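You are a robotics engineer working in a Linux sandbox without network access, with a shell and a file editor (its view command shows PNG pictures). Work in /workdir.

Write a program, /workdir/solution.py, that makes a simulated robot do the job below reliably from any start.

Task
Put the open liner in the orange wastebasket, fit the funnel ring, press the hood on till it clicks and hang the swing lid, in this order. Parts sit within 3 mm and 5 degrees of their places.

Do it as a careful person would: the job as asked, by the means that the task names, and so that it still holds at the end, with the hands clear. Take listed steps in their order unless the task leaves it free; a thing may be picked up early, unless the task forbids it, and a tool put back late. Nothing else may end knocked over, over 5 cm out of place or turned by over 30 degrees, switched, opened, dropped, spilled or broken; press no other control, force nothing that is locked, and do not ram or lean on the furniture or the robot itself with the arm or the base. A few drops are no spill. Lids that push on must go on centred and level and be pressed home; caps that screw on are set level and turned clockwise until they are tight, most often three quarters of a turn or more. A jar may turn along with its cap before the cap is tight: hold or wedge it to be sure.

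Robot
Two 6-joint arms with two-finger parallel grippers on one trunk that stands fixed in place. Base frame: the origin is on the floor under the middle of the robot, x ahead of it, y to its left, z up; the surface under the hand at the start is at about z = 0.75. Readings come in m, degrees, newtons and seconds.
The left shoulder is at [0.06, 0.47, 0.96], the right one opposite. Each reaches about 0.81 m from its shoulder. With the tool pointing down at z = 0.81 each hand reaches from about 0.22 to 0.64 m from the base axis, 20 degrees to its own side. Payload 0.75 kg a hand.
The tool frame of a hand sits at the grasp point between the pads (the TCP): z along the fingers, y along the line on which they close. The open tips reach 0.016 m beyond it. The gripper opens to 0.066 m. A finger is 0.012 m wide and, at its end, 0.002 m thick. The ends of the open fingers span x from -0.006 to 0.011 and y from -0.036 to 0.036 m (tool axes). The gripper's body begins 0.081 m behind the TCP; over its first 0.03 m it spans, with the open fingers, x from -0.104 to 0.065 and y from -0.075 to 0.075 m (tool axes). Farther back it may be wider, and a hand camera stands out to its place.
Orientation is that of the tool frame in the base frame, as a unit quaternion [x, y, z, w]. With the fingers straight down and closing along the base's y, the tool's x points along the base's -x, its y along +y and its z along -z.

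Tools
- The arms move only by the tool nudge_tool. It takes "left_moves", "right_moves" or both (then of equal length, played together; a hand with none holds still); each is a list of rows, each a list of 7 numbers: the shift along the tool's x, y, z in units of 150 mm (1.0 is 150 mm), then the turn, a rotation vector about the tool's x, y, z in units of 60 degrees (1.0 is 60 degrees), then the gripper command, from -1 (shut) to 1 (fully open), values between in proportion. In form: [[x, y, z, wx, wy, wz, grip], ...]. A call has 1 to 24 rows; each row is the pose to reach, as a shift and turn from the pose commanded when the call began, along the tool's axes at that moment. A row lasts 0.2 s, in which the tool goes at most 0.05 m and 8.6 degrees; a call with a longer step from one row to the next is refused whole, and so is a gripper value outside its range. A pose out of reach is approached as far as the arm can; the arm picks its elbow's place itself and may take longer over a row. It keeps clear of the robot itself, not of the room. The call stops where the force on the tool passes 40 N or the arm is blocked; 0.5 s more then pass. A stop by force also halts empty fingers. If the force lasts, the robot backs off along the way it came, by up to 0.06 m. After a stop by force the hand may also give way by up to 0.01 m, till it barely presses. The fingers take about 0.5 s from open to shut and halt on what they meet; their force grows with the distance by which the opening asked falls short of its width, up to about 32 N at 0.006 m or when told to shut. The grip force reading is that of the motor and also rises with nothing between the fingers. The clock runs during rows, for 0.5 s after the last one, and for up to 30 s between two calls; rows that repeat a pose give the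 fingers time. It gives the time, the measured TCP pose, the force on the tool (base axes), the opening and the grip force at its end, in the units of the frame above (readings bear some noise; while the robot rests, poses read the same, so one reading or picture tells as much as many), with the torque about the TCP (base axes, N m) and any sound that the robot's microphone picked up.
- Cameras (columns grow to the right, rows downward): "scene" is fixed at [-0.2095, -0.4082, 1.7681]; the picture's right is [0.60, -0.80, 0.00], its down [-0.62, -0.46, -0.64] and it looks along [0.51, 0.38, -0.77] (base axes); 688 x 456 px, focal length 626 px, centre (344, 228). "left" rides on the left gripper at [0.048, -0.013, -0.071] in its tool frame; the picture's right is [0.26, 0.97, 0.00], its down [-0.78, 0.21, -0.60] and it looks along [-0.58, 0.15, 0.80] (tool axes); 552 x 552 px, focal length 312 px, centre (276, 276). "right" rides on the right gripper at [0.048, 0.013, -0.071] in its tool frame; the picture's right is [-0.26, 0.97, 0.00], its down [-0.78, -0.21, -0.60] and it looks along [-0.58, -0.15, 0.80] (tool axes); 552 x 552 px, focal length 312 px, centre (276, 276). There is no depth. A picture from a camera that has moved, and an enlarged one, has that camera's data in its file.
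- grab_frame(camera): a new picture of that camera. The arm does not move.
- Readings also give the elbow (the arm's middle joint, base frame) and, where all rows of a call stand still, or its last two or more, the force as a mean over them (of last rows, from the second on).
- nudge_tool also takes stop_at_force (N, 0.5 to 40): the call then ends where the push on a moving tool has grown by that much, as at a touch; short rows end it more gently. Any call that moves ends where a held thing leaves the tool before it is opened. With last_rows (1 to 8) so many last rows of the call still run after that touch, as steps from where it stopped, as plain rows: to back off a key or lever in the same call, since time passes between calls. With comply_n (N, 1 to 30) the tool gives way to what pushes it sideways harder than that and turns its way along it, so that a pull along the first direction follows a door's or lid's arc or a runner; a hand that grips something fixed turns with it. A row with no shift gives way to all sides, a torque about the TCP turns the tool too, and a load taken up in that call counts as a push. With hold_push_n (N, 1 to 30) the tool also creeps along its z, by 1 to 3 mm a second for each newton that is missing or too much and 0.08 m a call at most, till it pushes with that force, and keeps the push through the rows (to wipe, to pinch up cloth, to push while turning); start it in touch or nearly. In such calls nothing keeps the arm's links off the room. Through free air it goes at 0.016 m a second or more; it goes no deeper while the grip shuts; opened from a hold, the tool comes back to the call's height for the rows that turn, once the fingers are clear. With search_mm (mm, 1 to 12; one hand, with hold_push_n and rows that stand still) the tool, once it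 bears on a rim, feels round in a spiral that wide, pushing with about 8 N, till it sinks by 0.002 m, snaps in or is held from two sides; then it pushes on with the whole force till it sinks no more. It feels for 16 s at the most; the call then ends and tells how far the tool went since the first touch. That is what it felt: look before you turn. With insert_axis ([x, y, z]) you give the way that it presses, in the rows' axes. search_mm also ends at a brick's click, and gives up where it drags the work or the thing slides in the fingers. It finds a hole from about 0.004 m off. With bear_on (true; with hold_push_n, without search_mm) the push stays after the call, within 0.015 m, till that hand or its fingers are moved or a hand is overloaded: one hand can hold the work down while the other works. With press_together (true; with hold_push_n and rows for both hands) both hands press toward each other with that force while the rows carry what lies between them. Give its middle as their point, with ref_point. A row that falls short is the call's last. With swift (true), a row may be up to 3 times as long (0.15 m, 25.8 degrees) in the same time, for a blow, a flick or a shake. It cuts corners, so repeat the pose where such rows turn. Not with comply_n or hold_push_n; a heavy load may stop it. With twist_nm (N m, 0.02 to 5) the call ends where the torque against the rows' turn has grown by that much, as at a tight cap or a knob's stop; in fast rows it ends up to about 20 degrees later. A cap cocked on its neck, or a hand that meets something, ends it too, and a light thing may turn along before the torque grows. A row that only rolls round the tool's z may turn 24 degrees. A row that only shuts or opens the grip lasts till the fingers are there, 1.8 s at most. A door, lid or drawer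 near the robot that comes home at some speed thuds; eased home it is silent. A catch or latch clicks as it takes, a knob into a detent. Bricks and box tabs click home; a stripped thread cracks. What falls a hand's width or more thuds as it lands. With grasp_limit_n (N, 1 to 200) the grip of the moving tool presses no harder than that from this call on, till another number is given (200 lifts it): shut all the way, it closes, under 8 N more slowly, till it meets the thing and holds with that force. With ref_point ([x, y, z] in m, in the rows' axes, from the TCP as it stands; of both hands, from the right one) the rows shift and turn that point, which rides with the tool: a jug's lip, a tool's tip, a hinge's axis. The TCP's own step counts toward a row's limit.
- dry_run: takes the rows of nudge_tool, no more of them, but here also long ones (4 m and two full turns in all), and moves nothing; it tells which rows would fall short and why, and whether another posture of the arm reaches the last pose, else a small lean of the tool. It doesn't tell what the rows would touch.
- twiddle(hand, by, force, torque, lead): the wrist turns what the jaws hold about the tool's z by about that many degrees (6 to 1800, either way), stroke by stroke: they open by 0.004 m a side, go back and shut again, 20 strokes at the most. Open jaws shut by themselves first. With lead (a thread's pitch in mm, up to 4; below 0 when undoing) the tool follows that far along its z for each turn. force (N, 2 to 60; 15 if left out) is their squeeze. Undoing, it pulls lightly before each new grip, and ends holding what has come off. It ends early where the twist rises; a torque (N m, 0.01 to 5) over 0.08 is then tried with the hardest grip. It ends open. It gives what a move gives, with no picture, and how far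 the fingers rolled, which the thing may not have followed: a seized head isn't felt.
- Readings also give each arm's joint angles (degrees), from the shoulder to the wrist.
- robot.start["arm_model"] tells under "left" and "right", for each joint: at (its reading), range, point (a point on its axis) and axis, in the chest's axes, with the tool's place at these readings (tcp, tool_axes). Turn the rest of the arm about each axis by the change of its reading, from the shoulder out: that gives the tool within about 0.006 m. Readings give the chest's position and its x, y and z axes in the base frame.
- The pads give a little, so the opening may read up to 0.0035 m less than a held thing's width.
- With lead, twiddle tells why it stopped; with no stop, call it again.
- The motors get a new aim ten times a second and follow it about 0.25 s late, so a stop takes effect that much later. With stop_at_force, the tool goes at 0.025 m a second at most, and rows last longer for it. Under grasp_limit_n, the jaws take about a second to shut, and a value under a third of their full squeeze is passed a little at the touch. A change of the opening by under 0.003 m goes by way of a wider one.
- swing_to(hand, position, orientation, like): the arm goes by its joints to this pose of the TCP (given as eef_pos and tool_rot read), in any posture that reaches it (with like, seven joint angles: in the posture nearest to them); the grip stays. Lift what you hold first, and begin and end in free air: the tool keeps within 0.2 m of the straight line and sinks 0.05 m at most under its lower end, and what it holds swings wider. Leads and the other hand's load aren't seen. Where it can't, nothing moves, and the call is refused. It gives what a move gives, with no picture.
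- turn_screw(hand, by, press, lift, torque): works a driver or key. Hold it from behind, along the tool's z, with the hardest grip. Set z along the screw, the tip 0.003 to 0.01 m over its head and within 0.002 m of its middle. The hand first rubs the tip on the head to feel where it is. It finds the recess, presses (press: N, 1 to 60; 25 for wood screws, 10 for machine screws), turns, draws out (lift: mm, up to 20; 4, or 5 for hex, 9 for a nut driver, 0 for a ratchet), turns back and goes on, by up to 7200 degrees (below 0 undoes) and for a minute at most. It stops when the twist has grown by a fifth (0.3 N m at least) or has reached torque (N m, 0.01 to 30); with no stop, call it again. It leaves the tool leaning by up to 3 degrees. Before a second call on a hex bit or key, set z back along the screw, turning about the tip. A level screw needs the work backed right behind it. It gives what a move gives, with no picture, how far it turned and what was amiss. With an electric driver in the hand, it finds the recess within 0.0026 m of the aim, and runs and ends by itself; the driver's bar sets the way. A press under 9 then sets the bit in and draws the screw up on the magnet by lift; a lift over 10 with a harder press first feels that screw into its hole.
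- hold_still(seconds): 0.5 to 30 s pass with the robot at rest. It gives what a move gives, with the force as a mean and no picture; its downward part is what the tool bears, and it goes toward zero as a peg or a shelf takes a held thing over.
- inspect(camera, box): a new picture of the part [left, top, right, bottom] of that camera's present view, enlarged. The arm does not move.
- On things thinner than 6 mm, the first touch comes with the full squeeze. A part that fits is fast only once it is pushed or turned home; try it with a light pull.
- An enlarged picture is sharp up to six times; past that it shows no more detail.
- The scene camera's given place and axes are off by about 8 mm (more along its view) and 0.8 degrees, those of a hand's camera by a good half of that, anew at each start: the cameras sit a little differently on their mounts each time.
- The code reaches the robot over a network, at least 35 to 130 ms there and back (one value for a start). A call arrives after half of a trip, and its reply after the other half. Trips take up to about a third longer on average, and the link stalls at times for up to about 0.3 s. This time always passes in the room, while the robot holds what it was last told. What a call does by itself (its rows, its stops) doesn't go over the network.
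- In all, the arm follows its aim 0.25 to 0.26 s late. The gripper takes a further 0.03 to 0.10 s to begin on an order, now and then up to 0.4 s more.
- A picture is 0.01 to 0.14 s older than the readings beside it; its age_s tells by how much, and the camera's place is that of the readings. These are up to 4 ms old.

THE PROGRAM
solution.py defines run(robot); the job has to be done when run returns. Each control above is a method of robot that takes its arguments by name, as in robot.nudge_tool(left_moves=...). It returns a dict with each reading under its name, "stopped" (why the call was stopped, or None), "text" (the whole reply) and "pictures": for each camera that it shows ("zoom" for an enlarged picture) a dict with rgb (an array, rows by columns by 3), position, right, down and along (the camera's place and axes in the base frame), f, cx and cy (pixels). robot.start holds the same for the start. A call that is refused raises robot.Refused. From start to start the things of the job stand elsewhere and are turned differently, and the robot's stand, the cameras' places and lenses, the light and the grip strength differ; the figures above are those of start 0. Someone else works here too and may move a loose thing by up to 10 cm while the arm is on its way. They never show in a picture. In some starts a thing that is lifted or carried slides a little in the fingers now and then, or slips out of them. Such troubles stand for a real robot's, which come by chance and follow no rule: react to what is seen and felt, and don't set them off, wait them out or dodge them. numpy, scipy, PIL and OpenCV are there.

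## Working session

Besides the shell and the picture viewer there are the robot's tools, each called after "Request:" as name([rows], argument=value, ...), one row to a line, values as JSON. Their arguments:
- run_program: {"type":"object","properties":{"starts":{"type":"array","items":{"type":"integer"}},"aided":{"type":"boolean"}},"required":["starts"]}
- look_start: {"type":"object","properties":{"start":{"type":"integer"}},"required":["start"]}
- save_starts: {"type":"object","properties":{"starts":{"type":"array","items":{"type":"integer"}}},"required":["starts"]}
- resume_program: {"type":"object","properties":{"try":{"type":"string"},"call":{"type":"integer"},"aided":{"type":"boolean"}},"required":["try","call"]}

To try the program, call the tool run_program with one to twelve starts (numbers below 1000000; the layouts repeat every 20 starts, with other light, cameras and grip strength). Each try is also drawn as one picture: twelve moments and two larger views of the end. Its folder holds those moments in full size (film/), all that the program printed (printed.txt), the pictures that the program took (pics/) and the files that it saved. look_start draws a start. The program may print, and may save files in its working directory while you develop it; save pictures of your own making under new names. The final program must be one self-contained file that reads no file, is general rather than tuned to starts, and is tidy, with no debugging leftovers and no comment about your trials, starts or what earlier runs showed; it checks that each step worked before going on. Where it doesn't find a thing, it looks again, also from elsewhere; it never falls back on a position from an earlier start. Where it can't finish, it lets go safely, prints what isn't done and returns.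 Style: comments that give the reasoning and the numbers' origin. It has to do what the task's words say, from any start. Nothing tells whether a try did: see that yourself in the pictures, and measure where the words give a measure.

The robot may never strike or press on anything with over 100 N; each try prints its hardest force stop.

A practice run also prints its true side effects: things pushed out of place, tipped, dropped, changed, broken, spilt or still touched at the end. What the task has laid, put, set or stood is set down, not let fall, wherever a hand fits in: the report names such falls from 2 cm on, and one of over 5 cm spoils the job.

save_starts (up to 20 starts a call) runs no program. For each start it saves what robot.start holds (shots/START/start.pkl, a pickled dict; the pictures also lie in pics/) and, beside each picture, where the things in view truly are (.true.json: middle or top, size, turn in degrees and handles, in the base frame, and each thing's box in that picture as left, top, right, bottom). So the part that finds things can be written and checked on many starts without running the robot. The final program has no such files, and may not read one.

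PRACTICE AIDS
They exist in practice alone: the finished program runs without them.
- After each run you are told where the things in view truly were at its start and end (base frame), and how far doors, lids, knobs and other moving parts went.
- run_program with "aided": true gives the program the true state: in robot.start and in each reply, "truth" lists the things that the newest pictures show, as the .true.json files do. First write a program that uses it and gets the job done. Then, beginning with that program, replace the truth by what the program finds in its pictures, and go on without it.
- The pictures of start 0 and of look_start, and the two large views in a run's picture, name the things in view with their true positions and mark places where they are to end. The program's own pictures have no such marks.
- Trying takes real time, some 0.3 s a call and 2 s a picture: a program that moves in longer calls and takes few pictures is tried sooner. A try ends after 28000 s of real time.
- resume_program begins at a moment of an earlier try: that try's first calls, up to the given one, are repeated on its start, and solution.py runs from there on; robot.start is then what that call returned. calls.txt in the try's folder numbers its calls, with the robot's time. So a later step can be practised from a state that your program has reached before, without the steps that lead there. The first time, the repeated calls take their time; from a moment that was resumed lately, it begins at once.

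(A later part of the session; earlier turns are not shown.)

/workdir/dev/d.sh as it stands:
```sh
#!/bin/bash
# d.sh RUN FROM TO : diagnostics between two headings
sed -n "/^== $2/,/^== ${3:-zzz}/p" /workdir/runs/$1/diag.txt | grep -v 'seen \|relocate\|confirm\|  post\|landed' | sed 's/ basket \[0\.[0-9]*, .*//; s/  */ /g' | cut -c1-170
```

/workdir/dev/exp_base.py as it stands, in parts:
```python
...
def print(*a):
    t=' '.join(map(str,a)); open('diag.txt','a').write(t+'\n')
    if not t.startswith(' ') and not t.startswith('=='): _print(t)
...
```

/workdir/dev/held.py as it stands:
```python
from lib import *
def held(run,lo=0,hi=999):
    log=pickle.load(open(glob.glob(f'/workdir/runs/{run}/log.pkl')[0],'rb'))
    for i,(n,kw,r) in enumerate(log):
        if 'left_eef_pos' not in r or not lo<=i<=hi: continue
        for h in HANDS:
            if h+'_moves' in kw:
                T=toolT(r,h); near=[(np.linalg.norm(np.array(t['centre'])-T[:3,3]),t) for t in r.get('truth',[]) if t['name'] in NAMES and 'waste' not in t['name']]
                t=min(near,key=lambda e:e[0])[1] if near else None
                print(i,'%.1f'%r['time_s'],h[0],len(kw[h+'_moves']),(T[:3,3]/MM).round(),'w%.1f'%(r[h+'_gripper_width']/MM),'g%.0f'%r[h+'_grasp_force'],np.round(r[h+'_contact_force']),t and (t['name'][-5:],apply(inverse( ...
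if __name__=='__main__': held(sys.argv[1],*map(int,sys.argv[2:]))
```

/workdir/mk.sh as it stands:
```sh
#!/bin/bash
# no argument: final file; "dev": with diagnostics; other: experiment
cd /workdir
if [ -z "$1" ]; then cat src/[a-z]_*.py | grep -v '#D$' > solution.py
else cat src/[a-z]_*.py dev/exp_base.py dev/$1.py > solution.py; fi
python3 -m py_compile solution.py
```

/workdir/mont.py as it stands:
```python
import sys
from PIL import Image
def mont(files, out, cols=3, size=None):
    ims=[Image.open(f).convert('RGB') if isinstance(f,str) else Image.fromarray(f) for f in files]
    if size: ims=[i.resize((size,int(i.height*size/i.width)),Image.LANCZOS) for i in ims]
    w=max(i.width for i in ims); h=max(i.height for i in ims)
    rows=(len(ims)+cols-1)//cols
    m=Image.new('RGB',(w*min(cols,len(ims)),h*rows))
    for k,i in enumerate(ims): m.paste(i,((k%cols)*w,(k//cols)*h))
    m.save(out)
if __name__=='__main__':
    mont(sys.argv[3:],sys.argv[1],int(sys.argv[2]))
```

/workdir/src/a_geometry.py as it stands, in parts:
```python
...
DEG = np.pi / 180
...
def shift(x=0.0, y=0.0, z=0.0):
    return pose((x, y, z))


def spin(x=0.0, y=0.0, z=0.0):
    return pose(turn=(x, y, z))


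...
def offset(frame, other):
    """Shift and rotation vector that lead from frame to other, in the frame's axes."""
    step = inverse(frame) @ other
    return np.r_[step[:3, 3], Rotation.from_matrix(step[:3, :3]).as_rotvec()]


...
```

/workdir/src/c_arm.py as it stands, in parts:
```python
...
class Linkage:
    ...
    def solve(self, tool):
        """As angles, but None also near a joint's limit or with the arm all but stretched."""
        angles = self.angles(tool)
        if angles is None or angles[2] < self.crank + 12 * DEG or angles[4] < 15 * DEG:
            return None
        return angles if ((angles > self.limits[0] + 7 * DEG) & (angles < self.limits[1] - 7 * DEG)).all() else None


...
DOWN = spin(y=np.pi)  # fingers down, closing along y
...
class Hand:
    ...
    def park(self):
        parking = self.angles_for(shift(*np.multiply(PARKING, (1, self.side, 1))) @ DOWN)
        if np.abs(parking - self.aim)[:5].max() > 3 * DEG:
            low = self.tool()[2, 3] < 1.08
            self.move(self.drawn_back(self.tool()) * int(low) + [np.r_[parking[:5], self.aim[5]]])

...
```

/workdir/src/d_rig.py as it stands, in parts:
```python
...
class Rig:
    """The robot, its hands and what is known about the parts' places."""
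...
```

```bash
cd /workdir/dev; python3 - <<'E'
from lib import *
import re
log=pickle.load(open('/workdir/runs/018_start0/log.pkl','rb'))
for i in (94,96):
    print([l for l in log[i][2]['text'].split('\n') if not re.match(r'(left|right)_|time_s|chest|truth',l)], list(log[i][2].keys())[-8:])
E
./d.sh 018_start7 funnel hood; python3 held.py 018_start7 98 122 | cut -c1-150 | tail -12
```

```text
["right hand out of reach, approached as far as the arm can: row 4 (row 4: the arm would meet the robot's body; short by 0.005 m and 0.0 degrees)", "right joints allow a turn about the tool's z of: [120.0, 0.0]"] ['right_joint angles', 'right_elbow', 'right hand out of reach, approached as far as the arm can', "right joints allow a turn about the tool's z of", 'chest position', 'chest axes', 'truth', 'pictures']
["right hand out of reach, approached as far as the arm can: row 1 (row 1: the arm would meet the robot's body; short by 0.013 m and 0.0 degrees)", "right joints allow a turn about the tool's z of: [120.0, 0.0]"] ['right_joint angles', 'right_elbow', 'right hand out of reach, approached as far as the arm can', "right joints allow a turn about the tool's z of", 'chest position', 'chest axes', 'truth', 'pictures']
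== funnel ring ['r 65,0/30 l24 t -46 c15'] 167.0
 width 0.0081 24.4
 fit 1 of 1 0.86/421 0.74/364 0.74/194 0.51/196 cam [3.6 -0.2 -4.7 | -0.4 -1.4 0.3] basket [0.2 -0.4 -0.0 | -0.0 -0.0 0.0]
 in hand [-20.6 0.8 -32.4 | -0.3 29.6 -0.6] at [-10.1 2.3 45.8 | -0.5 30.7 -0.5] 0.0053
 TRUE funnel ring [ 5. -0.3 108. ] yaw -1.0 tilt 31 0 
 miss [-7.2 2.3 -9.6 | -0.3 0.0 -0.6]
 fit 1 of 1 0.89/428 0.73/317 0.88/192 0.52/178 cam [0.8 -0.1 -3.7 | -0.4 -0.7 0.3] basket [-0.3 0.1 -0.0 | -0.0 0.1 -0.1]
 in hand [-21.2 1.1 -32.3 | -0.6 29.8 -0.5] at [0.3 0.7 49.5 | 0.2 30.8 0.3] 0.0053
 TRUE funnel ring [ -4.9 1.3 111. ] yaw 0.0 tilt 31 0 
 miss [-0.0 0.7 -1.4 | 0.1 -0.1 0.3]
 fit 1 of 1 0.90/427 0.86/217 0.98/203 0.74/85 cam [-1.0 -1.0 -1.6 | -0.9 -0.4 -0.2] basket [-0.1 -0.3 -0.0 | -0.0 -0.0 0.2]
 in hand [-4.9 0.9 -7.2 | -1.0 6.0 0.2] at [-2.4 -2.5 9.6 | -0.6 6.2 0.1] 0.0071
 TRUE funnel ring [ 2.2 2.9 74. ] yaw 0.0 tilt 6 0 
 went in [-0.9 -2.5 3.2 | -0.6 0.7 0.1] highest 4.8 [0.2, 2.7, 4.2]
 fit 1 of 1 0.85/435 0.88/257 0.98/314 0.96/92 cam [0.4 -0.4 -2.9 | -0.6 -0.3 0.0] basket [-0.3 -0.5 0.0 | -0.1 0.0 0.0]
 sits [-4.5 -4.7 3.1 | -3.2 3.3 0.5]
 TRUE funnel ring [ 4.3 4.8 67. ] yaw 0.0 tilt 4 0 
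== hood ['r 61,0/0 l 0 t 73 c0'] 250.1
99 207.9 r 4 [ 574. -388.  786.] w8.1 g24 [-4.  1.  6.] (' ring', array([26., 54., 55.]), 2)  
100 210.0 r 7 [ 571. -388.  814.] w7.1 g25 [ 5. -1. -5.] (' ring', array([27., 48., 59.]), 4)  
101 213.3 r 13 [ 572. -390.  993.] w7.1 g25 [ 0.  0. -5.] (' ring', array([23., 47., 61.]), 5)  
102 217.4 r 16 [ 390. -176.  996.] w5.3 g25 [7. 4. 0.] (' ring', array([26., 29., 70.]), 30)  
103 218.4 r 2 [ 387. -165.  982.] w5.3 g25 [-3. -4. -1.] (' ring', array([27., 29., 70.]), 31)  
107 223.4 r 9 [ 390. -156.  986.] w5.3 g24 [1. 0. 3.] (' ring', array([27., 30., 70.]), 31)  
108 225.9 r 9 [ 390. -153.  986.] w5.3 g25 [ 1. -0.  3.] (' ring', array([27., 30., 70.]), 31)  
112 233.9 r 24 [ 393. -171.  924.] w7.1 g25 [0. 2. 5.] (' ring', array([23., 53., 54.]), 8)  
113 234.9 r 1 [ 394. -172.  921.] w7.1 g25 [1. 2. 4.] (' ring', array([24., 54., 53.]), 7)  
117 239.1 r 4 [ 394. -176.  919.] w13.9 g0 [-0.  1.  4.] (' ring', array([24., 54., 55.]), 7)  
118 241.6 r 9 [ 382. -197.  939.] w14.3 g0 [ 6.  4. -2.] (' ring', array([22., 61., 86.]), 4)  
119 243.2 r 5 [ 352. -228.  996.] w24.2 g0 [ 5.  4. -0.] (' ring', array([ 16.,  59., 158.]), 4)  
```

```bash
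cd /workdir; cat > dev/exp9.py <<'E'
def main(robot):
    rig=Rig(robot); h=rig.right; h.park(); rig.left.park(); out=[]; rng=np.random.default_rng(0); n=0
    units=np.repeat([0.15,60*DEG],3)
    while n<260:
        p=(rng.uniform(.12,.33),rng.uniform(-.5,.05),rng.uniform(.765,.95))
        tool=shift(*p)@spin(z=rng.uniform(0,6.28))@spin(y=rng.uniform(0,50)*DEG)@spin(z=rng.uniform(0,6.28))@DOWN
        a=h.linkage.solve(tool); b=h.linkage.solve(shift(x=.05,z=.15)@tool)
        if a is None or b is None or np.abs(a-b).max()>1: continue
        path=list(np.linspace(h.aim,b,10)[1:])+list(np.linspace(b,a,16)[1:])
        o=h.linkage.tool(h.aim)
        try: r=robot.dry_run(right_moves=[[*map(float,offset(o,h.linkage.tool(q))/units),1] for q in path])
        except robot.Refused as e: print(' ',e); n+=1; continue
        out.append((path,r['text'])); n+=1
    _pk.dump(out,open('probe.pkl','wb'))
E
./mk.sh exp9
```

```text
(no output)
```

Request:
run_program(starts=[0], aided=true)

```text
start 0: the program ran to its end; ended at 27 s after 262 calls; force stops 0; side effects: none; picture: runs/019_start0/film.png
truly, at the start (base frame, m): open liner middle [0.32, 0.205, 0.808]; desk bin top [0.395, 0.02, 0.754], turned -90.0 degrees; funnel ring middle [0.328, -0.165, 0.762], turned 64.0 degrees; swing lid middle [0.278, 0.473, 0.772], turned -10.0 degrees; basket hood middle [0.351, -0.373, 0.778], turned -87.0 degrees; orange wastebasket middle [0.395, 0.02, 0.825], turned -90.0 degrees; paper cup middle [0.62, 0.12, 0.806], turned -90.0 degrees; spare bin bag middle [0.562, 0.276, 0.757]
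truly, at the end (base frame, m): open liner middle [0.32, 0.205, 0.808]; desk bin top [0.395, 0.02, 0.754], turned -90.0 degrees; funnel ring middle [0.328, -0.165, 0.762], turned 64.0 degrees; swing lid middle [0.278, 0.473, 0.772], turned -10.0 degrees; basket hood middle [0.351, -0.373, 0.778], turned -87.0 degrees; basket leaflet middle [0.466, 0.596, 0.857], turned -87.0 degrees
cpu 3
```

```bash
cd /workdir; ls; wc -l src/*.py; cat mk.sh; cat src/a_geometry.py
```

```text
__pycache__
dev
mk.sh
mont.py
pics
runs
shots
solution.py
src
src_old2
start0
v
  226 src/a_geometry.py
  306 src/b_vision.py
  198 src/c_arm.py
  135 src/d_rig.py
  188 src/e_plan.py
  387 src/f_job.py
 1440 total
#!/bin/bash
# no argument: final file; "dev": with diagnostics; other: experiment
cd /workdir
if [ -z "$1" ]; then cat src/[a-z]_*.py | grep -v '#D$' > solution.py
else cat src/[a-z]_*.py dev/exp_base.py dev/$1.py > solution.py; fi
python3 -m py_compile solution.py
import collections
import copy
import itertools

import cv2
import numpy as np
from scipy.spatial.transform import Rotation

MM = 0.001
DEG = np.pi / 180
TABLE = 0.75  # height of the work surface, from the robot's description
HANDS = ("left", "right")


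# ---------------------------------------------------------------- rigid motions

def pose(position=(0, 0, 0), turn=(0, 0, 0)):
    """4 x 4 pose from a position and a rotation vector."""
    result = np.eye(4)
    result[:3, :3] = Rotation.from_rotvec(turn).as_matrix()
    result[:3, 3] = position
    return result


def shift(x=0.0, y=0.0, z=0.0):
    return pose((x, y, z))


def spin(x=0.0, y=0.0, z=0.0):
    return pose(turn=(x, y, z))


def inverse(frame):
    result = np.eye(4)
    result[:3, :3] = frame[:3, :3].T
    result[:3, 3] = -frame[:3, :3].T @ frame[:3, 3]
    return result


def apply(frame, points):
    return np.asarray(points) @ frame[:3, :3].T + frame[:3, 3]


def offset(frame, other):
    """Shift and rotation vector that lead from frame to other, in the frame's axes."""
    step = inverse(frame) @ other
    return np.r_[step[:3, 3], Rotation.from_matrix(step[:3, :3]).as_rotvec()]


def moved(frame, step):
    """The reverse of offset."""
    return frame @ pose(step[:3], step[3:])


def from_axes(x, y, z, position):
    """Pose from axes that are rounded, hence not quite square to each other."""
    return pose(position, Rotation.from_matrix(np.c_[x, y, z]).as_rotvec())


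def heading(frame):
    return np.arctan2(frame[1, 0], frame[0, 0])


def same_way(frame, like):
    """The pose, or its half turn (after which all parts look the same), whichever is nearer to like."""
    return frame if frame[:3, 0] @ like[:3, 0] > 0 else frame @ spin(z=np.pi)


def about(point, turn):
    """A turn by a rotation vector about a point."""
    return pose(point, turn) @ shift(*-np.asarray(point))


def unit(vectors):
    return vectors / np.maximum(np.linalg.norm(vectors, axis=-1, keepdims=True), 1e-12)


def dot(a, b):
    return (a * b).sum(-1)


# ---------------------------------------------------------------- shapes

def outline(half_x, half_y, z, radius=0):
    """Level rectangle, with rounded corners if a radius is given."""
    points = []
    for k, (sx, sy) in enumerate(((1, 1), (-1, 1), (-1, -1), (1, -1))):
        for angle in np.linspace(k, k + 1, 5 if radius else 1) * np.pi / 2:
            points.append((sx * (half_x - radius) + radius * np.cos(angle),
                           sy * (half_y - radius) + radius * np.sin(angle), z))
    return points


def skin(*loops):
    """Triangles that join each closed loop to the next."""
    return [triangle for a, b in zip(loops, loops[1:]) for i in range(len(a))
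            for triangle in ((a[i - 1], a[i], b[i]), (a[i - 1], b[i], b[i - 1]))]


def cap(loop):
    return [(loop[0], a, b) for a, b in zip(loop[1:], loop[2:])]


def slab(x0, x1, top, bottom):
    """Prism along x; top and bottom give the y >= 0 half of its symmetric section."""
    top, bottom = ([(-y, z) for y, z in half[::-1] if y > 0] + half for half in (top, bottom))
    ends = [[(x, y, z) for y, z in top + bottom[::-1]] for x in (x0, x1)]
    return skin(*ends) + [triangle for e in ends for i in range(len(top) - 1)
                          for triangle in cap([e[i], e[i + 1], e[-2 - i], e[-1 - i]])]


def rod(x0, x1, z, radius):
    ends = [[(x, radius * np.cos(a), z + radius * np.sin(a))
             for a in np.arange(14) * np.pi / 7] for x in (x0, x1)]
    return skin(*ends) + cap(ends[1])


def behind(triangles, eye, points):
    """Which points have a triangle between them and the eye."""
    rays, corners = points - eye, triangles - eye
    sides = np.cross(corners, np.roll(corners, -1, 1))
    volume = dot(sides[:, 0], corners[:, 2])
    a, b, c = (rays @ (sides[:, k] * np.sign(volume)[:, None]).T for k in range(3))
    # A point's own faces must not count, so the last 0.4 mm of the ray are left out.
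    reach = 1 - 0.4 * MM / np.linalg.norm(rays, axis=1, keepdims=True)
    return ((a > 0) & (b > 0) & (c > 0) & (np.abs(volume) < (a + b + c) * reach)).any(1)


class Shape:
    """A part's surface and points every 3 mm along its edges.

    The origin is the middle of the part's foot, x runs along its long side. `painted` are the
    faces that show the part's colour from above; `slack` is how far the real part may differ.
    The arguments are in mm.
    """

    def __init__(self, name, colour, triangles, painted=None, slack=0.6):
        self.name, self.colour, self.slack = name, colour, slack * MM
        self.triangles, self.painted = np.array(triangles) * MM, np.array(painted or triangles) * MM
        self.size = np.abs(self.triangles).max((0, 1))
        wings = {}
        for triangle in self.triangles.round(7):
            for k in range(3):
                ends = tuple(sorted(map(tuple, (triangle[k - 2], triangle[k - 1]))))
                wings.setdefault(ends, []).append(triangle[k])
        samples = []
        for (a, b), tips in wings.items():
            a, span = np.array(a), np.subtract(b, a)
            along, tips = unit(span), np.array([tips[0], tips[-1]]) - a
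            faces = unit(tips - np.outer(tips @ along, along))
            count = int(np.linalg.norm(span) / (3 * MM) + 0.5)
            if faces[0] @ faces[1] > -0.995:
                samples += [(a + span * (i + 0.5) / count, along, *faces) for i in range(count)]
        self.points, self.along, self.face_a, self.face_b = np.array(samples).transpose(1, 0, 2)
        # The facets of something rounded show as an edge only on the contour.
        self.sharp = dot(self.face_a, self.face_b) > -0.75
        self.tints = np.full(len(self.points), colour, object)

    def joined(self, other, frame):
        """This shape with another one fixed on top of it, whose colour is then the one to look for."""
        both = copy.copy(self)
        both.colour, both.painted = other.colour, apply(frame, other.painted[other.painted[:, :, 2].min(1) > 0])
        for name, motion in (("triangles", frame), ("points", frame), ("sharp", None), ("tints", None),
                             *((name, shift(*-frame[:3, 3]) @ frame) for name in ("along", "face_a", "face_b"))):
            added = getattr(other, name)
            setattr(both, name, np.concatenate([getattr(self, name), added if motion is None else apply(motion, added)]))
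        both.size = np.abs(both.triangles).max((0, 1))
        return both

    def visible(self, eye):
        """Indices of the edge points seen from eye, and which of them lie on a contour."""
        across = np.cross(self.along, self.points - eye)
        contour = dot(across, self.face_a) * dot(across, self.face_b) > 0
        index = np.flatnonzero(contour | self.sharp)
        index = index[~behind(self.triangles, eye, self.points[index])]
        return index, contour[index]


def make_shapes():
    """The five parts. The sizes (mm) were measured by fitting these forms to enlarged pictures."""
    foot, floor = outline(67.6, 54.6, 0, 8), outline(65, 52.5, 4, 5)
    rim = [outline(73.85 + out, 61.35 + out, 148.7 + up, 7.4 + out)
           for out, up in 1.5 * np.array([(np.cos(a), np.sin(a)) for a in np.linspace(0, np.pi, 6)])]
    basket = cap(foot) + cap(floor) + skin(foot, *rim, floor)
    heel = [outline(60.5 - inset, 46.8 - inset, z, 3.5 - inset) for inset, z in ((2.5, 0), (0.7, 0.7), (0, 2.5))]
    mouth = outline(60.8, 47.5, 132, 3.5)
    liner = cap(heel[0]) + skin(*heel, mouth)
    section = [outline(*corner) for corner in (
        (75, 62.5, 25), (66.2, 53.7, 25), (66.2, 53.7, 22.5), (67.3, 54.8, 22.49),
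        (44.5, 32.3, 0.8), (46.4, 34.4, 0), (69.3, 56.8, 22.5), (75, 62.5, 22.5))]
    ring, flange = skin(*section, section[0]), skin(*section[:2])
    section = [outline(*corner) for corner in (
        (79, 66.5, 0), (78.6, 66.2, 18), (59.2, 49.5, 18), (59.2, 49.5, 15.5),
        (76.5, 64, 15.5), (76.5, 64, 0))]
    gable = [(3.1, 46.3), (3.11, 51), (7.8, 56.8), (55.5, 18.01)]
    hood = skin(*section, section[0])
    lid = (slab(-58.2, 58.2, [(0, 30.8), (46, 2.6)], [(0, 27), (44.8, 0)])
           + slab(-21.6, 21.6, [(2.7, 44.2)], [(2.7, 29)]))
    for side in (1, -1):
        hood += slab(side * 59.3, side * 64.2, gable, [(y, 18) for y, _ in gable])
        lid += rod(side * 58.2, side * 68, 28.9, 2.4)
    return (Shape("wastebasket", "orange", basket), Shape("liner", "black", liner, liner + cap(mouth), slack=1.6),
            Shape("funnel ring", "white", ring, flange), Shape("hood", "slate", hood),
            Shape("swing lid", "orange", lid))


BASKET, LINER, RING, HOOD, LID = make_shapes()

# A finger's outline as its own camera sees it, in the tool frame with y counted from the
# pad: the back, the end and the front edge. Triangulated from pictures at several openings.
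FINGER_EDGES = np.array([[(15.4, 16.4, -18), (9.1, 2.1, 14)],
                         [(7.6, 0.4, 16), (-0.9, 0.4, 16)],
                         [(-3.1, 0.7, 11), (-15.6, 4.1, -25)]]) * MM


def gripper_surface(opening):
    """Triangles that wrap the fingers and the hand a little generously, in the tool frame."""
    def section(x0, x1, y0, y1, z):
        return [(x0, y0, z), (x1, y0, z), (x1, y1, z), (x0, y1, z)]

    finger = [section(-3.5, 10, -0.7, 3, 17.3), section(-15.5, 17, 0, 18.5, -18),
              section(-23, 21, 0, 32, -36), section(-34, 21, 0, 42, -72)]
    finger = np.array(skin(*finger) + cap(finger[0])) + (0, opening / 2 / MM, 0)
    body = [section(-34, 21, -75, 75, -72), section(-45, 30, -75, 75, -115),
            section(-30, 30, -30, 30, -116), section(-30, 30, -30, 30, -220)]
    return np.concatenate([finger, finger * (1, -1, 1), skin(*body) + cap(body[0])]) * MM
```

```bash
cd /workdir; cat src/c_arm.py; cat src/d_rig.py
```

```text
# ---------------------------------------------------------------- arms

class Linkage:
    """Kinematics of one arm, sized from robot.start["arm_model"].

    The six angles turn about z, y, y, z, y, z of an arm that points straight up at zero.
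    """

    def __init__(self, start, hand):
        model = start["arm_model"][hand]
        chest = from_axes(*start["chest axes"], start["chest position"])
        joints = [0, 1, 3, 4, 5, 6]  # the model's third joint is a dummy without travel
        _, shoulder, elbow, _, wrist, _ = np.array(model["point"])[joints]
        self.base = chest @ shift(*shoulder)
        self.upper, self.fore, self.palm = np.linalg.norm(
            np.diff([shoulder, elbow, wrist, model["tcp"]], axis=0), axis=1)
        # The upper arm is cranked forward; the left arm counts its three rolls the other way.
        self.crank = np.arccos(unit(elbow - shoulder)[2]) - model["at"][1] * DEG
        mirror = np.sign(model["axis"][0][2])
        self.limits = np.sort(np.array(model["range"])[joints].T * (mirror, 1, 1, mirror, 1, mirror), 0) * DEG

    def frames(self, angles):
        """Frames after each of the six joints; the last one is the tool's."""
        a = angles
        steps = (spin(z=a[0]), spin(y=a[1]),
                 pose(self.upper * np.array([np.sin(self.crank), 0, np.cos(self.crank)]), (0, a[2], 0)),
                 spin(z=a[3]), pose((0, 0, self.fore), (0, a[4], 0)), pose((0, 0, self.palm), (0, 0, a[5])))
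        return list(itertools.accumulate(steps, np.matmul, initial=self.base))[1:]

    def tool(self, angles):
        return self.frames(angles)[-1]

    def angles(self, tool):
        """Joint angles with the elbow up and the wrist bent down, or None out of reach."""
        tool = inverse(self.base) @ tool
        x, y, z = tool[:3, 3] - self.palm * tool[:3, 2]
        bend = (x * x + y * y + z * z - self.upper ** 2 - self.fore ** 2) / (2 * self.upper * self.fore)
        if abs(bend) > 1.01:
            return None
        bend = np.arccos(np.clip(bend, -1, 1))
        waist = np.arctan2(y, x)
        lean = np.arctan2(np.hypot(x, y), z) - np.arctan2(self.fore * np.sin(bend), self.upper + self.fore * np.cos(bend))
        wrist = (spin(y=-lean - bend) @ spin(z=-waist) @ tool)[:3, :3]
        return np.array([waist, lean - self.crank, bend + self.crank, np.arctan2(wrist[1, 2], wrist[0, 2]),
                         np.arccos(np.clip(wrist[2, 2], -1, 1)), np.arctan2(wrist[2, 1], -wrist[2, 0])])

    def solve(self, tool):
        """As angles, but None also near a joint's limit or with the arm all but stretched."""
        angles = self.angles(tool)
        if angles is None or angles[2] < self.crank + 12 * DEG or angles[4] < 15 * DEG:
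            return None
        return angles if ((angles > self.limits[0] + 7 * DEG) & (angles < self.limits[1] - 7 * DEG)).all() else None


class Trouble(Exception):
    """A step did not work out; the text says how."""


# The joints stick and slip. One that has slid for a while rests behind its command by LAG
# (measured), repeatably to about 0.5 mm at the tool. RUN_UP is the travel that this takes.
LAG = np.array([0.35, 0.55, 0.45, 0.1, 0.1, 0.3]) * DEG
RUN_UP = np.array([1.0, 1.8, 1.5, 1.0, 1.0, 1.1]) * DEG
SAG = np.array([0, 0.3, 0, 0, 0, 0]) * DEG
FULL_OPENING = 0.066
DOWN = spin(y=np.pi)  # fingers down, closing along y
PARKING = (0.24, 0.45, 1.14)  # high, and ahead of the shoulder (left hand; mirrored for the right)


class Hand:
    """One arm. All poses here are true ones: the readings are corrected by `error`."""

    def __init__(self, rig, name):
        self.rig, self.name = rig, name
        self.side = 1 if name == "left" else -1
        self.linkage = Linkage(rig.reading, name)
        self.error = np.zeros(6)  # true minus read joint angles, learnt from the pictures
        self.aim = self.read()  # joint angles last commanded
        self.course = np.ones(6)  # the way in which each joint last slid in a precise move
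        self.opening = FULL_OPENING  # opening last commanded
        self.mount, self.mount_quality = camera_mount(name, rig.reading["pictures"][name])

    def as_read(self):
        reading = self.rig.reading
        return pose(reading[self.name + "_eef_pos"], Rotation.from_quat(reading[self.name + "_tool_rot"]).as_rotvec())

    def read(self):
        return self.linkage.angles(self.as_read())

    def tool(self):
        return self.linkage.tool(self.read() + self.error)

    def width(self):
        return self.rig.reading[self.name + "_gripper_width"]

    def looking(self, eye, target, up):
        """Tool pose that puts the camera at eye, with the target 18 degrees above the picture's
        middle, where the fingers do not hide it."""
        along = unit(np.subtract(target, eye))
        right = unit(np.cross(along, up))
        return from_axes(right, np.cross(along, right), along, eye) @ spin(x=-18 * DEG) @ inverse(self.mount)

    def angles_for(self, tool):
        angles = self.linkage.angles(tool)
        if angles is None:
            raise Trouble(f"a pose is out of the {self.name} hand's reach")
        return angles - self.error

    def play(self, rows, **options):
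        """Sends joint angles as rows of tool poses."""
        units = np.repeat([0.15, 60 * DEG], 3)
        for k in range(0, len(rows), 24):
            origin = self.linkage.tool(self.aim)
            moves = [[*map(float, offset(origin, self.linkage.tool(row)) / units),
                      2 * float(self.opening) / FULL_OPENING - 1] for row in rows[k:k + 24]]
            try:
                self.rig.reading = self.rig.robot.nudge_tool(**{self.name + "_moves": moves}, **options)
            except self.rig.robot.Refused as refusal:
                raise Trouble(f"the {self.name} arm refused a move ({refusal})") from None
            self.aim = np.array(rows[k:k + 24][-1])
            # After a stop, or a row that fell short, the robot's command is where the tool is.
            short = np.abs(self.aim - self.read()).max() > 6 * DEG
            if self.rig.reading["stopped"] or short:
                self.aim = self.read()
                raise Trouble(f"the {self.name} arm stopped ({self.rig.reading['stopped'] or 'out of reach'})")

    def move(self, waypoints, pace=1.0):
        """Moves through joint waypoints, at pace times 0.15 m and 35 degrees a second."""
        corners = np.array([self.aim, *waypoints])
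        path = np.concatenate([corners[:1]] + [np.linspace(a, b, 9)[1:] for a, b in zip(corners, corners[1:])])
        tools = [self.linkage.tool(angles) for angles in path]
        steps = np.array([offset(a, b) for a, b in zip(tools, tools[1:])]).reshape(-1, 2, 3)
        clock = np.r_[0, np.cumsum((np.linalg.norm(steps, axis=2) / (0.03, 7 * DEG)).max(1) / pace + 1e-6)]
        ticks = np.linspace(0, clock[-1], int(clock[-1]) + 2)[1:]
        self.play(np.array([np.interp(ticks, clock, joint) for joint in path.T]).T)

    def go(self, tool, pace=1.0):
        self.move([self.angles_for(tool)], pace)

    def glide(self, tool, pace=0.5):
        """As go, but in a straight line."""
        start = self.tool()
        self.move([self.angles_for(moved(start, offset(start, tool) * share))
                   for share in (0.25, 0.5, 0.75, 1)], pace)

    def drawn_back(self, tool):
        """The waypoint above and behind a pose by which the hand comes and goes, if it is in reach."""
        ways = [self.linkage.solve(shift(z=up) @ tool @ shift(z=-0.05)) for up in (0.07, 0.04, 0.01)]
        return [angles - self.error for angles in ways if angles is not None][:1]

    def park(self):
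        parking = self.angles_for(shift(*np.multiply(PARKING, (1, self.side, 1))) @ DOWN)
        if np.abs(parking - self.aim)[:5].max() > 3 * DEG:
            low = self.tool()[2, 3] < 1.08
            self.move(self.drawn_back(self.tool()) * int(low) + [np.r_[parking[:5], self.aim[5]]])

    def visit(self, tool):
        """Goes to a pose by way of the parking place, where the wide hand has room to roll."""
        self.park()
        goal = self.angles_for(tool)
        self.move([np.r_[self.aim[:5], goal[5]]], 1.2)
        self.move(self.drawn_back(tool) + [goal])

    def grip(self, opening, **options):
        self.opening = opening
        self.play([self.aim] * 4, **options)

    def land(self, tool, way, tolerance=1 * MM, tries=3, sway=1.0):
        """Runs up to a pose from the pose `way`, and again with the lag corrected till the hand
        is within tolerance. Height counts half, since it is less critical.

        `sway` shortens the run-up of the joints that move the hand sideways, where room is short.
        """
        goal = self.angles_for(tool)
        run_up = self.angles_for(way) - goal
        self.course = np.where(run_up > 0, -1, 1)
        run_up = -self.course * np.maximum(np.abs(run_up), RUN_UP * (sway, 1, 1, sway, sway, sway))
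        lag = self.course * LAG - SAG
        for attempt in range(tries):
            if np.abs(self.aim - goal).max() > 2 * np.abs(run_up).max():
                self.move([goal + lag + run_up], 0.5)
            start, top = self.aim, goal + lag + run_up
            self.play([(start + top) / 2, top] + [goal + lag + run_up * s for s in (1, 0.8, 0.6, 0.4, 0.2, 0, 0)])
            lag += np.clip(goal - self.read(), -DEG, DEG) * (1 if attempt == 0 else 0.5)
            if np.linalg.norm((self.tool() - tool)[:3, 3] * (1, 1, 0.5)) < tolerance:
                break

    def follow(self, tools, pace=0.1):
        """Goes on from a landing through some poses. A joint keeps its lag unless it turns back."""
        last, lag, waypoints = self.read(), self.aim - self.read(), []
        for tool in tools:
            goal = self.angles_for(tool)
            course = np.where(np.abs(goal - last) > 0.2 * DEG, np.sign(goal - last), self.course)
            lag = lag + (course - self.course) * LAG
            waypoints += [last + lag, goal + lag]
            last, self.course = goal, course
        self.move(waypoints, pace)


# ---------------------------------------------------------------- seeing with the hands

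WORK_AREA = ((0.14, 0.7), (-0.77, 0.63))
# Camera places and the points looked at (left hand; mirrored for the right) for searching the
# table: high, and on the robot's side of the clutter at the back.
LOOKOUTS = [((0.25, 0.42, 1.24), (0.38, 0.4, 0.76)), ((0.25, 0.22, 1.24), (0.4, 0.16, 0.78)),
            ((0.32, 0.1, 1.2), (0.44, -0.02, 0.83)), ((0.38, 0.3, 1.24), (0.5, 0.25, 0.78)),
            ((0.18, 0.3, 1.2), (0.26, 0.2, 0.78)), ((0.36, 0.55, 1.22), (0.45, 0.58, 0.76))]
UNCALIBRATED = (0.01,) * 3 + (3 * DEG,) * 3
CALIBRATED = (4 * MM,) * 3 + (1.2 * DEG,) * 3


class Rig:
    """The robot, its hands and what is known about the parts' places."""

    def __init__(self, robot):
        self.robot, self.reading = robot, robot.start
        self.hands = [Hand(self, name) for name in HANDS]
        self.left, self.right = self.hands
        self.spots = []  # x, y and yaw of each place where a part has stood
        self.spot_of = {}  # part's name -> index of its present spot
        self.sightings = []  # (hand, read joint angles, index of the spot, part in the tool frame)

    def other(self, hand):
        return self.right if hand is self.left else self.left

    def place(self, shape):
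        x, y, yaw = self.spots[self.spot_of[shape.name]]
        return shift(x, y, TABLE) @ spin(z=yaw)

    def rest(self, seconds=0.5):
        self.reading = self.robot.hold_still(seconds=seconds)

    def picture(self, hand, around=None, radius=0.125):
        """A new picture of the hand's camera, enlarged to a ball around a point if one is given."""
        camera = hand.tool() @ hand.mount
        if around is None:
            data = self.robot.grab_frame(camera=hand.name)["pictures"][hand.name]
            if hand.mount_quality < 0.9 and hand.width() > FULL_OPENING - 0.6 * MM:
                hand.mount, hand.mount_quality = max(
                    (hand.mount, hand.mount_quality), camera_mount(hand.name, data), key=lambda m: m[1])
                camera = hand.tool() @ hand.mount
        else:
            lens = self.robot.start["pictures"][hand.name]
            size = len(lens["rgb"])
            x, y, z = apply(inverse(camera), around)
            half = int(np.clip(1.1 * lens["f"] * radius / z, 70, size / 2))
            u, v = np.clip(np.array([x, y]) * lens["f"] / z + size / 2, half, size - half).astype(int).tolist()
            data = self.robot.inspect(camera=hand.name, box=[u - half, v - half, u + half, v + half])["pictures"]["zoom"]
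        known = sum(sighting[0] is hand for sighting in self.sightings) > 2
        return Picture(data, Body(camera, CALIBRATED if known else UNCALIBRATED),
                       [apply(inverse(camera) @ h.tool(), gripper_surface(h.width())) for h in self.hands])

    def calibrate(self):
        """Fits the joints' errors and the spots to the sightings so far.

        Constant joint offsets explain the readings' error to about 1 mm and 0.3 degrees.
        """
        spread = np.tile([0.4, 0.8, 0.8, 2.5, 2.5, 2.5], 2) * DEG

        def misfit(values):
            errors, spots = values[:12].reshape(2, 6), values[12:].reshape(-1, 3)
            return np.concatenate([values[:12] / spread] + [
                offset(shift(*spots[number, :2], TABLE) @ spin(z=spots[number, 2]),
                       hand.linkage.tool(angles + errors[self.hands.index(hand)]) @ seen)
                / np.repeat([1.5 * MM, 0.6 * DEG], 3) for hand, angles, number, seen in self.sightings])

        values = np.concatenate([hand.error for hand in self.hands] + self.spots)
        for _ in range(2):
            miss = misfit(values)
            weight = (1 + (miss / 2) ** 2) ** -0.25
            jacobian = np.array([misfit(values + 1e-6 * e) - miss for e in np.eye(len(values))]).T / 1e-6
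            values = values - np.linalg.lstsq(jacobian * weight[:, None], miss * weight, rcond=1e-9)[0]
        self.left.error, self.right.error = values[:12].reshape(2, 6)
        self.spots = list(values[12:].reshape(-1, 3))

    def record(self, hand, picture, part):
        """Learns from a part that stands upright on the table; returns its pose as this hand sees it."""
        name, seen = part.shape.name, part.pose
        if name in self.spot_of:
            seen = same_way(seen, self.place(part.shape))
            step = offset(self.place(part.shape), seen)
        if (name not in self.spot_of or np.hypot(*step[:2]) > 3 * picture.camera.doubt[0]
                or abs(step[5]) > 3 * picture.camera.doubt[5]):
            self.spot_of[name] = len(self.spots)
            self.spots.append(np.r_[seen[:2, 3], heading(seen)])
        in_tool = hand.mount @ inverse(picture.camera.pose) @ seen
        self.sightings.append((hand, hand.read(), self.spot_of[name], in_tool))
        self.calibrate()
        picture.camera.pose = hand.tool() @ hand.mount
        print("  seen", hand.name, name, self.spot_of[name], fmt(offset(self.place(part.shape), hand.tool() @ in_tool)))  #D
        return hand.tool() @ in_tool

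    def search(self, hand, shapes, looks=1):
        """Looks from one lookout after the other, at least `looks`, till all shapes are found.

        Returns those that were not.
        """
        missing = list(shapes)
        self.other(hand).park()
        hand.park()
        for number, lookout in enumerate(LOOKOUTS):
            if not missing and number >= looks:
                break
            hand.opening = FULL_OPENING
            hand.go(hand.looking(*np.multiply(lookout, (1, hand.side, 1)), up=(-1, 0, 0)))
            picture = self.picture(hand)
            for shape in shapes:
                part = recognise(picture, shape, WORK_AREA)
                if part:
                    self.record(hand, picture, part)
                    missing = [other for other in missing if other is not shape]
        hand.park()
        return missing

    def relocate(self, hand, shape, picture):
        """Fits a part that should stand near its last place to the picture, and learns from that.

        Returns its pose as this hand sees it; the picture's camera is left to go with that pose.
        """
        last, camera, fits = self.place(shape), picture.camera.pose, []
        for x, y in ((0, 0), (1, 0), (-1, 0), (0, 1), (0, -1)):
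            picture.camera.pose, part = camera, Body(last @ shift(0.01 * x, 0.01 * y), STANDING, shape)
            fit([picture], [part])
            support, count = picture.support(part)
            print("  relocate %.2f/%d" % (support, count), fmt(offset(last, part.pose)))  #D
            fits.append((support * (count > 60), part, picture.camera.pose))
            if fits[-1][0] > 0.85:
                break
        support, part, picture.camera.pose = max(fits, key=lambda entry: entry[0])
        if support < 0.68 or np.abs(offset(last, part.pose)[:2]).max() > 0.025:
            raise Trouble(f"the {shape.name} is not where it was")
        return same_way(self.record(hand, picture, part), last)
```

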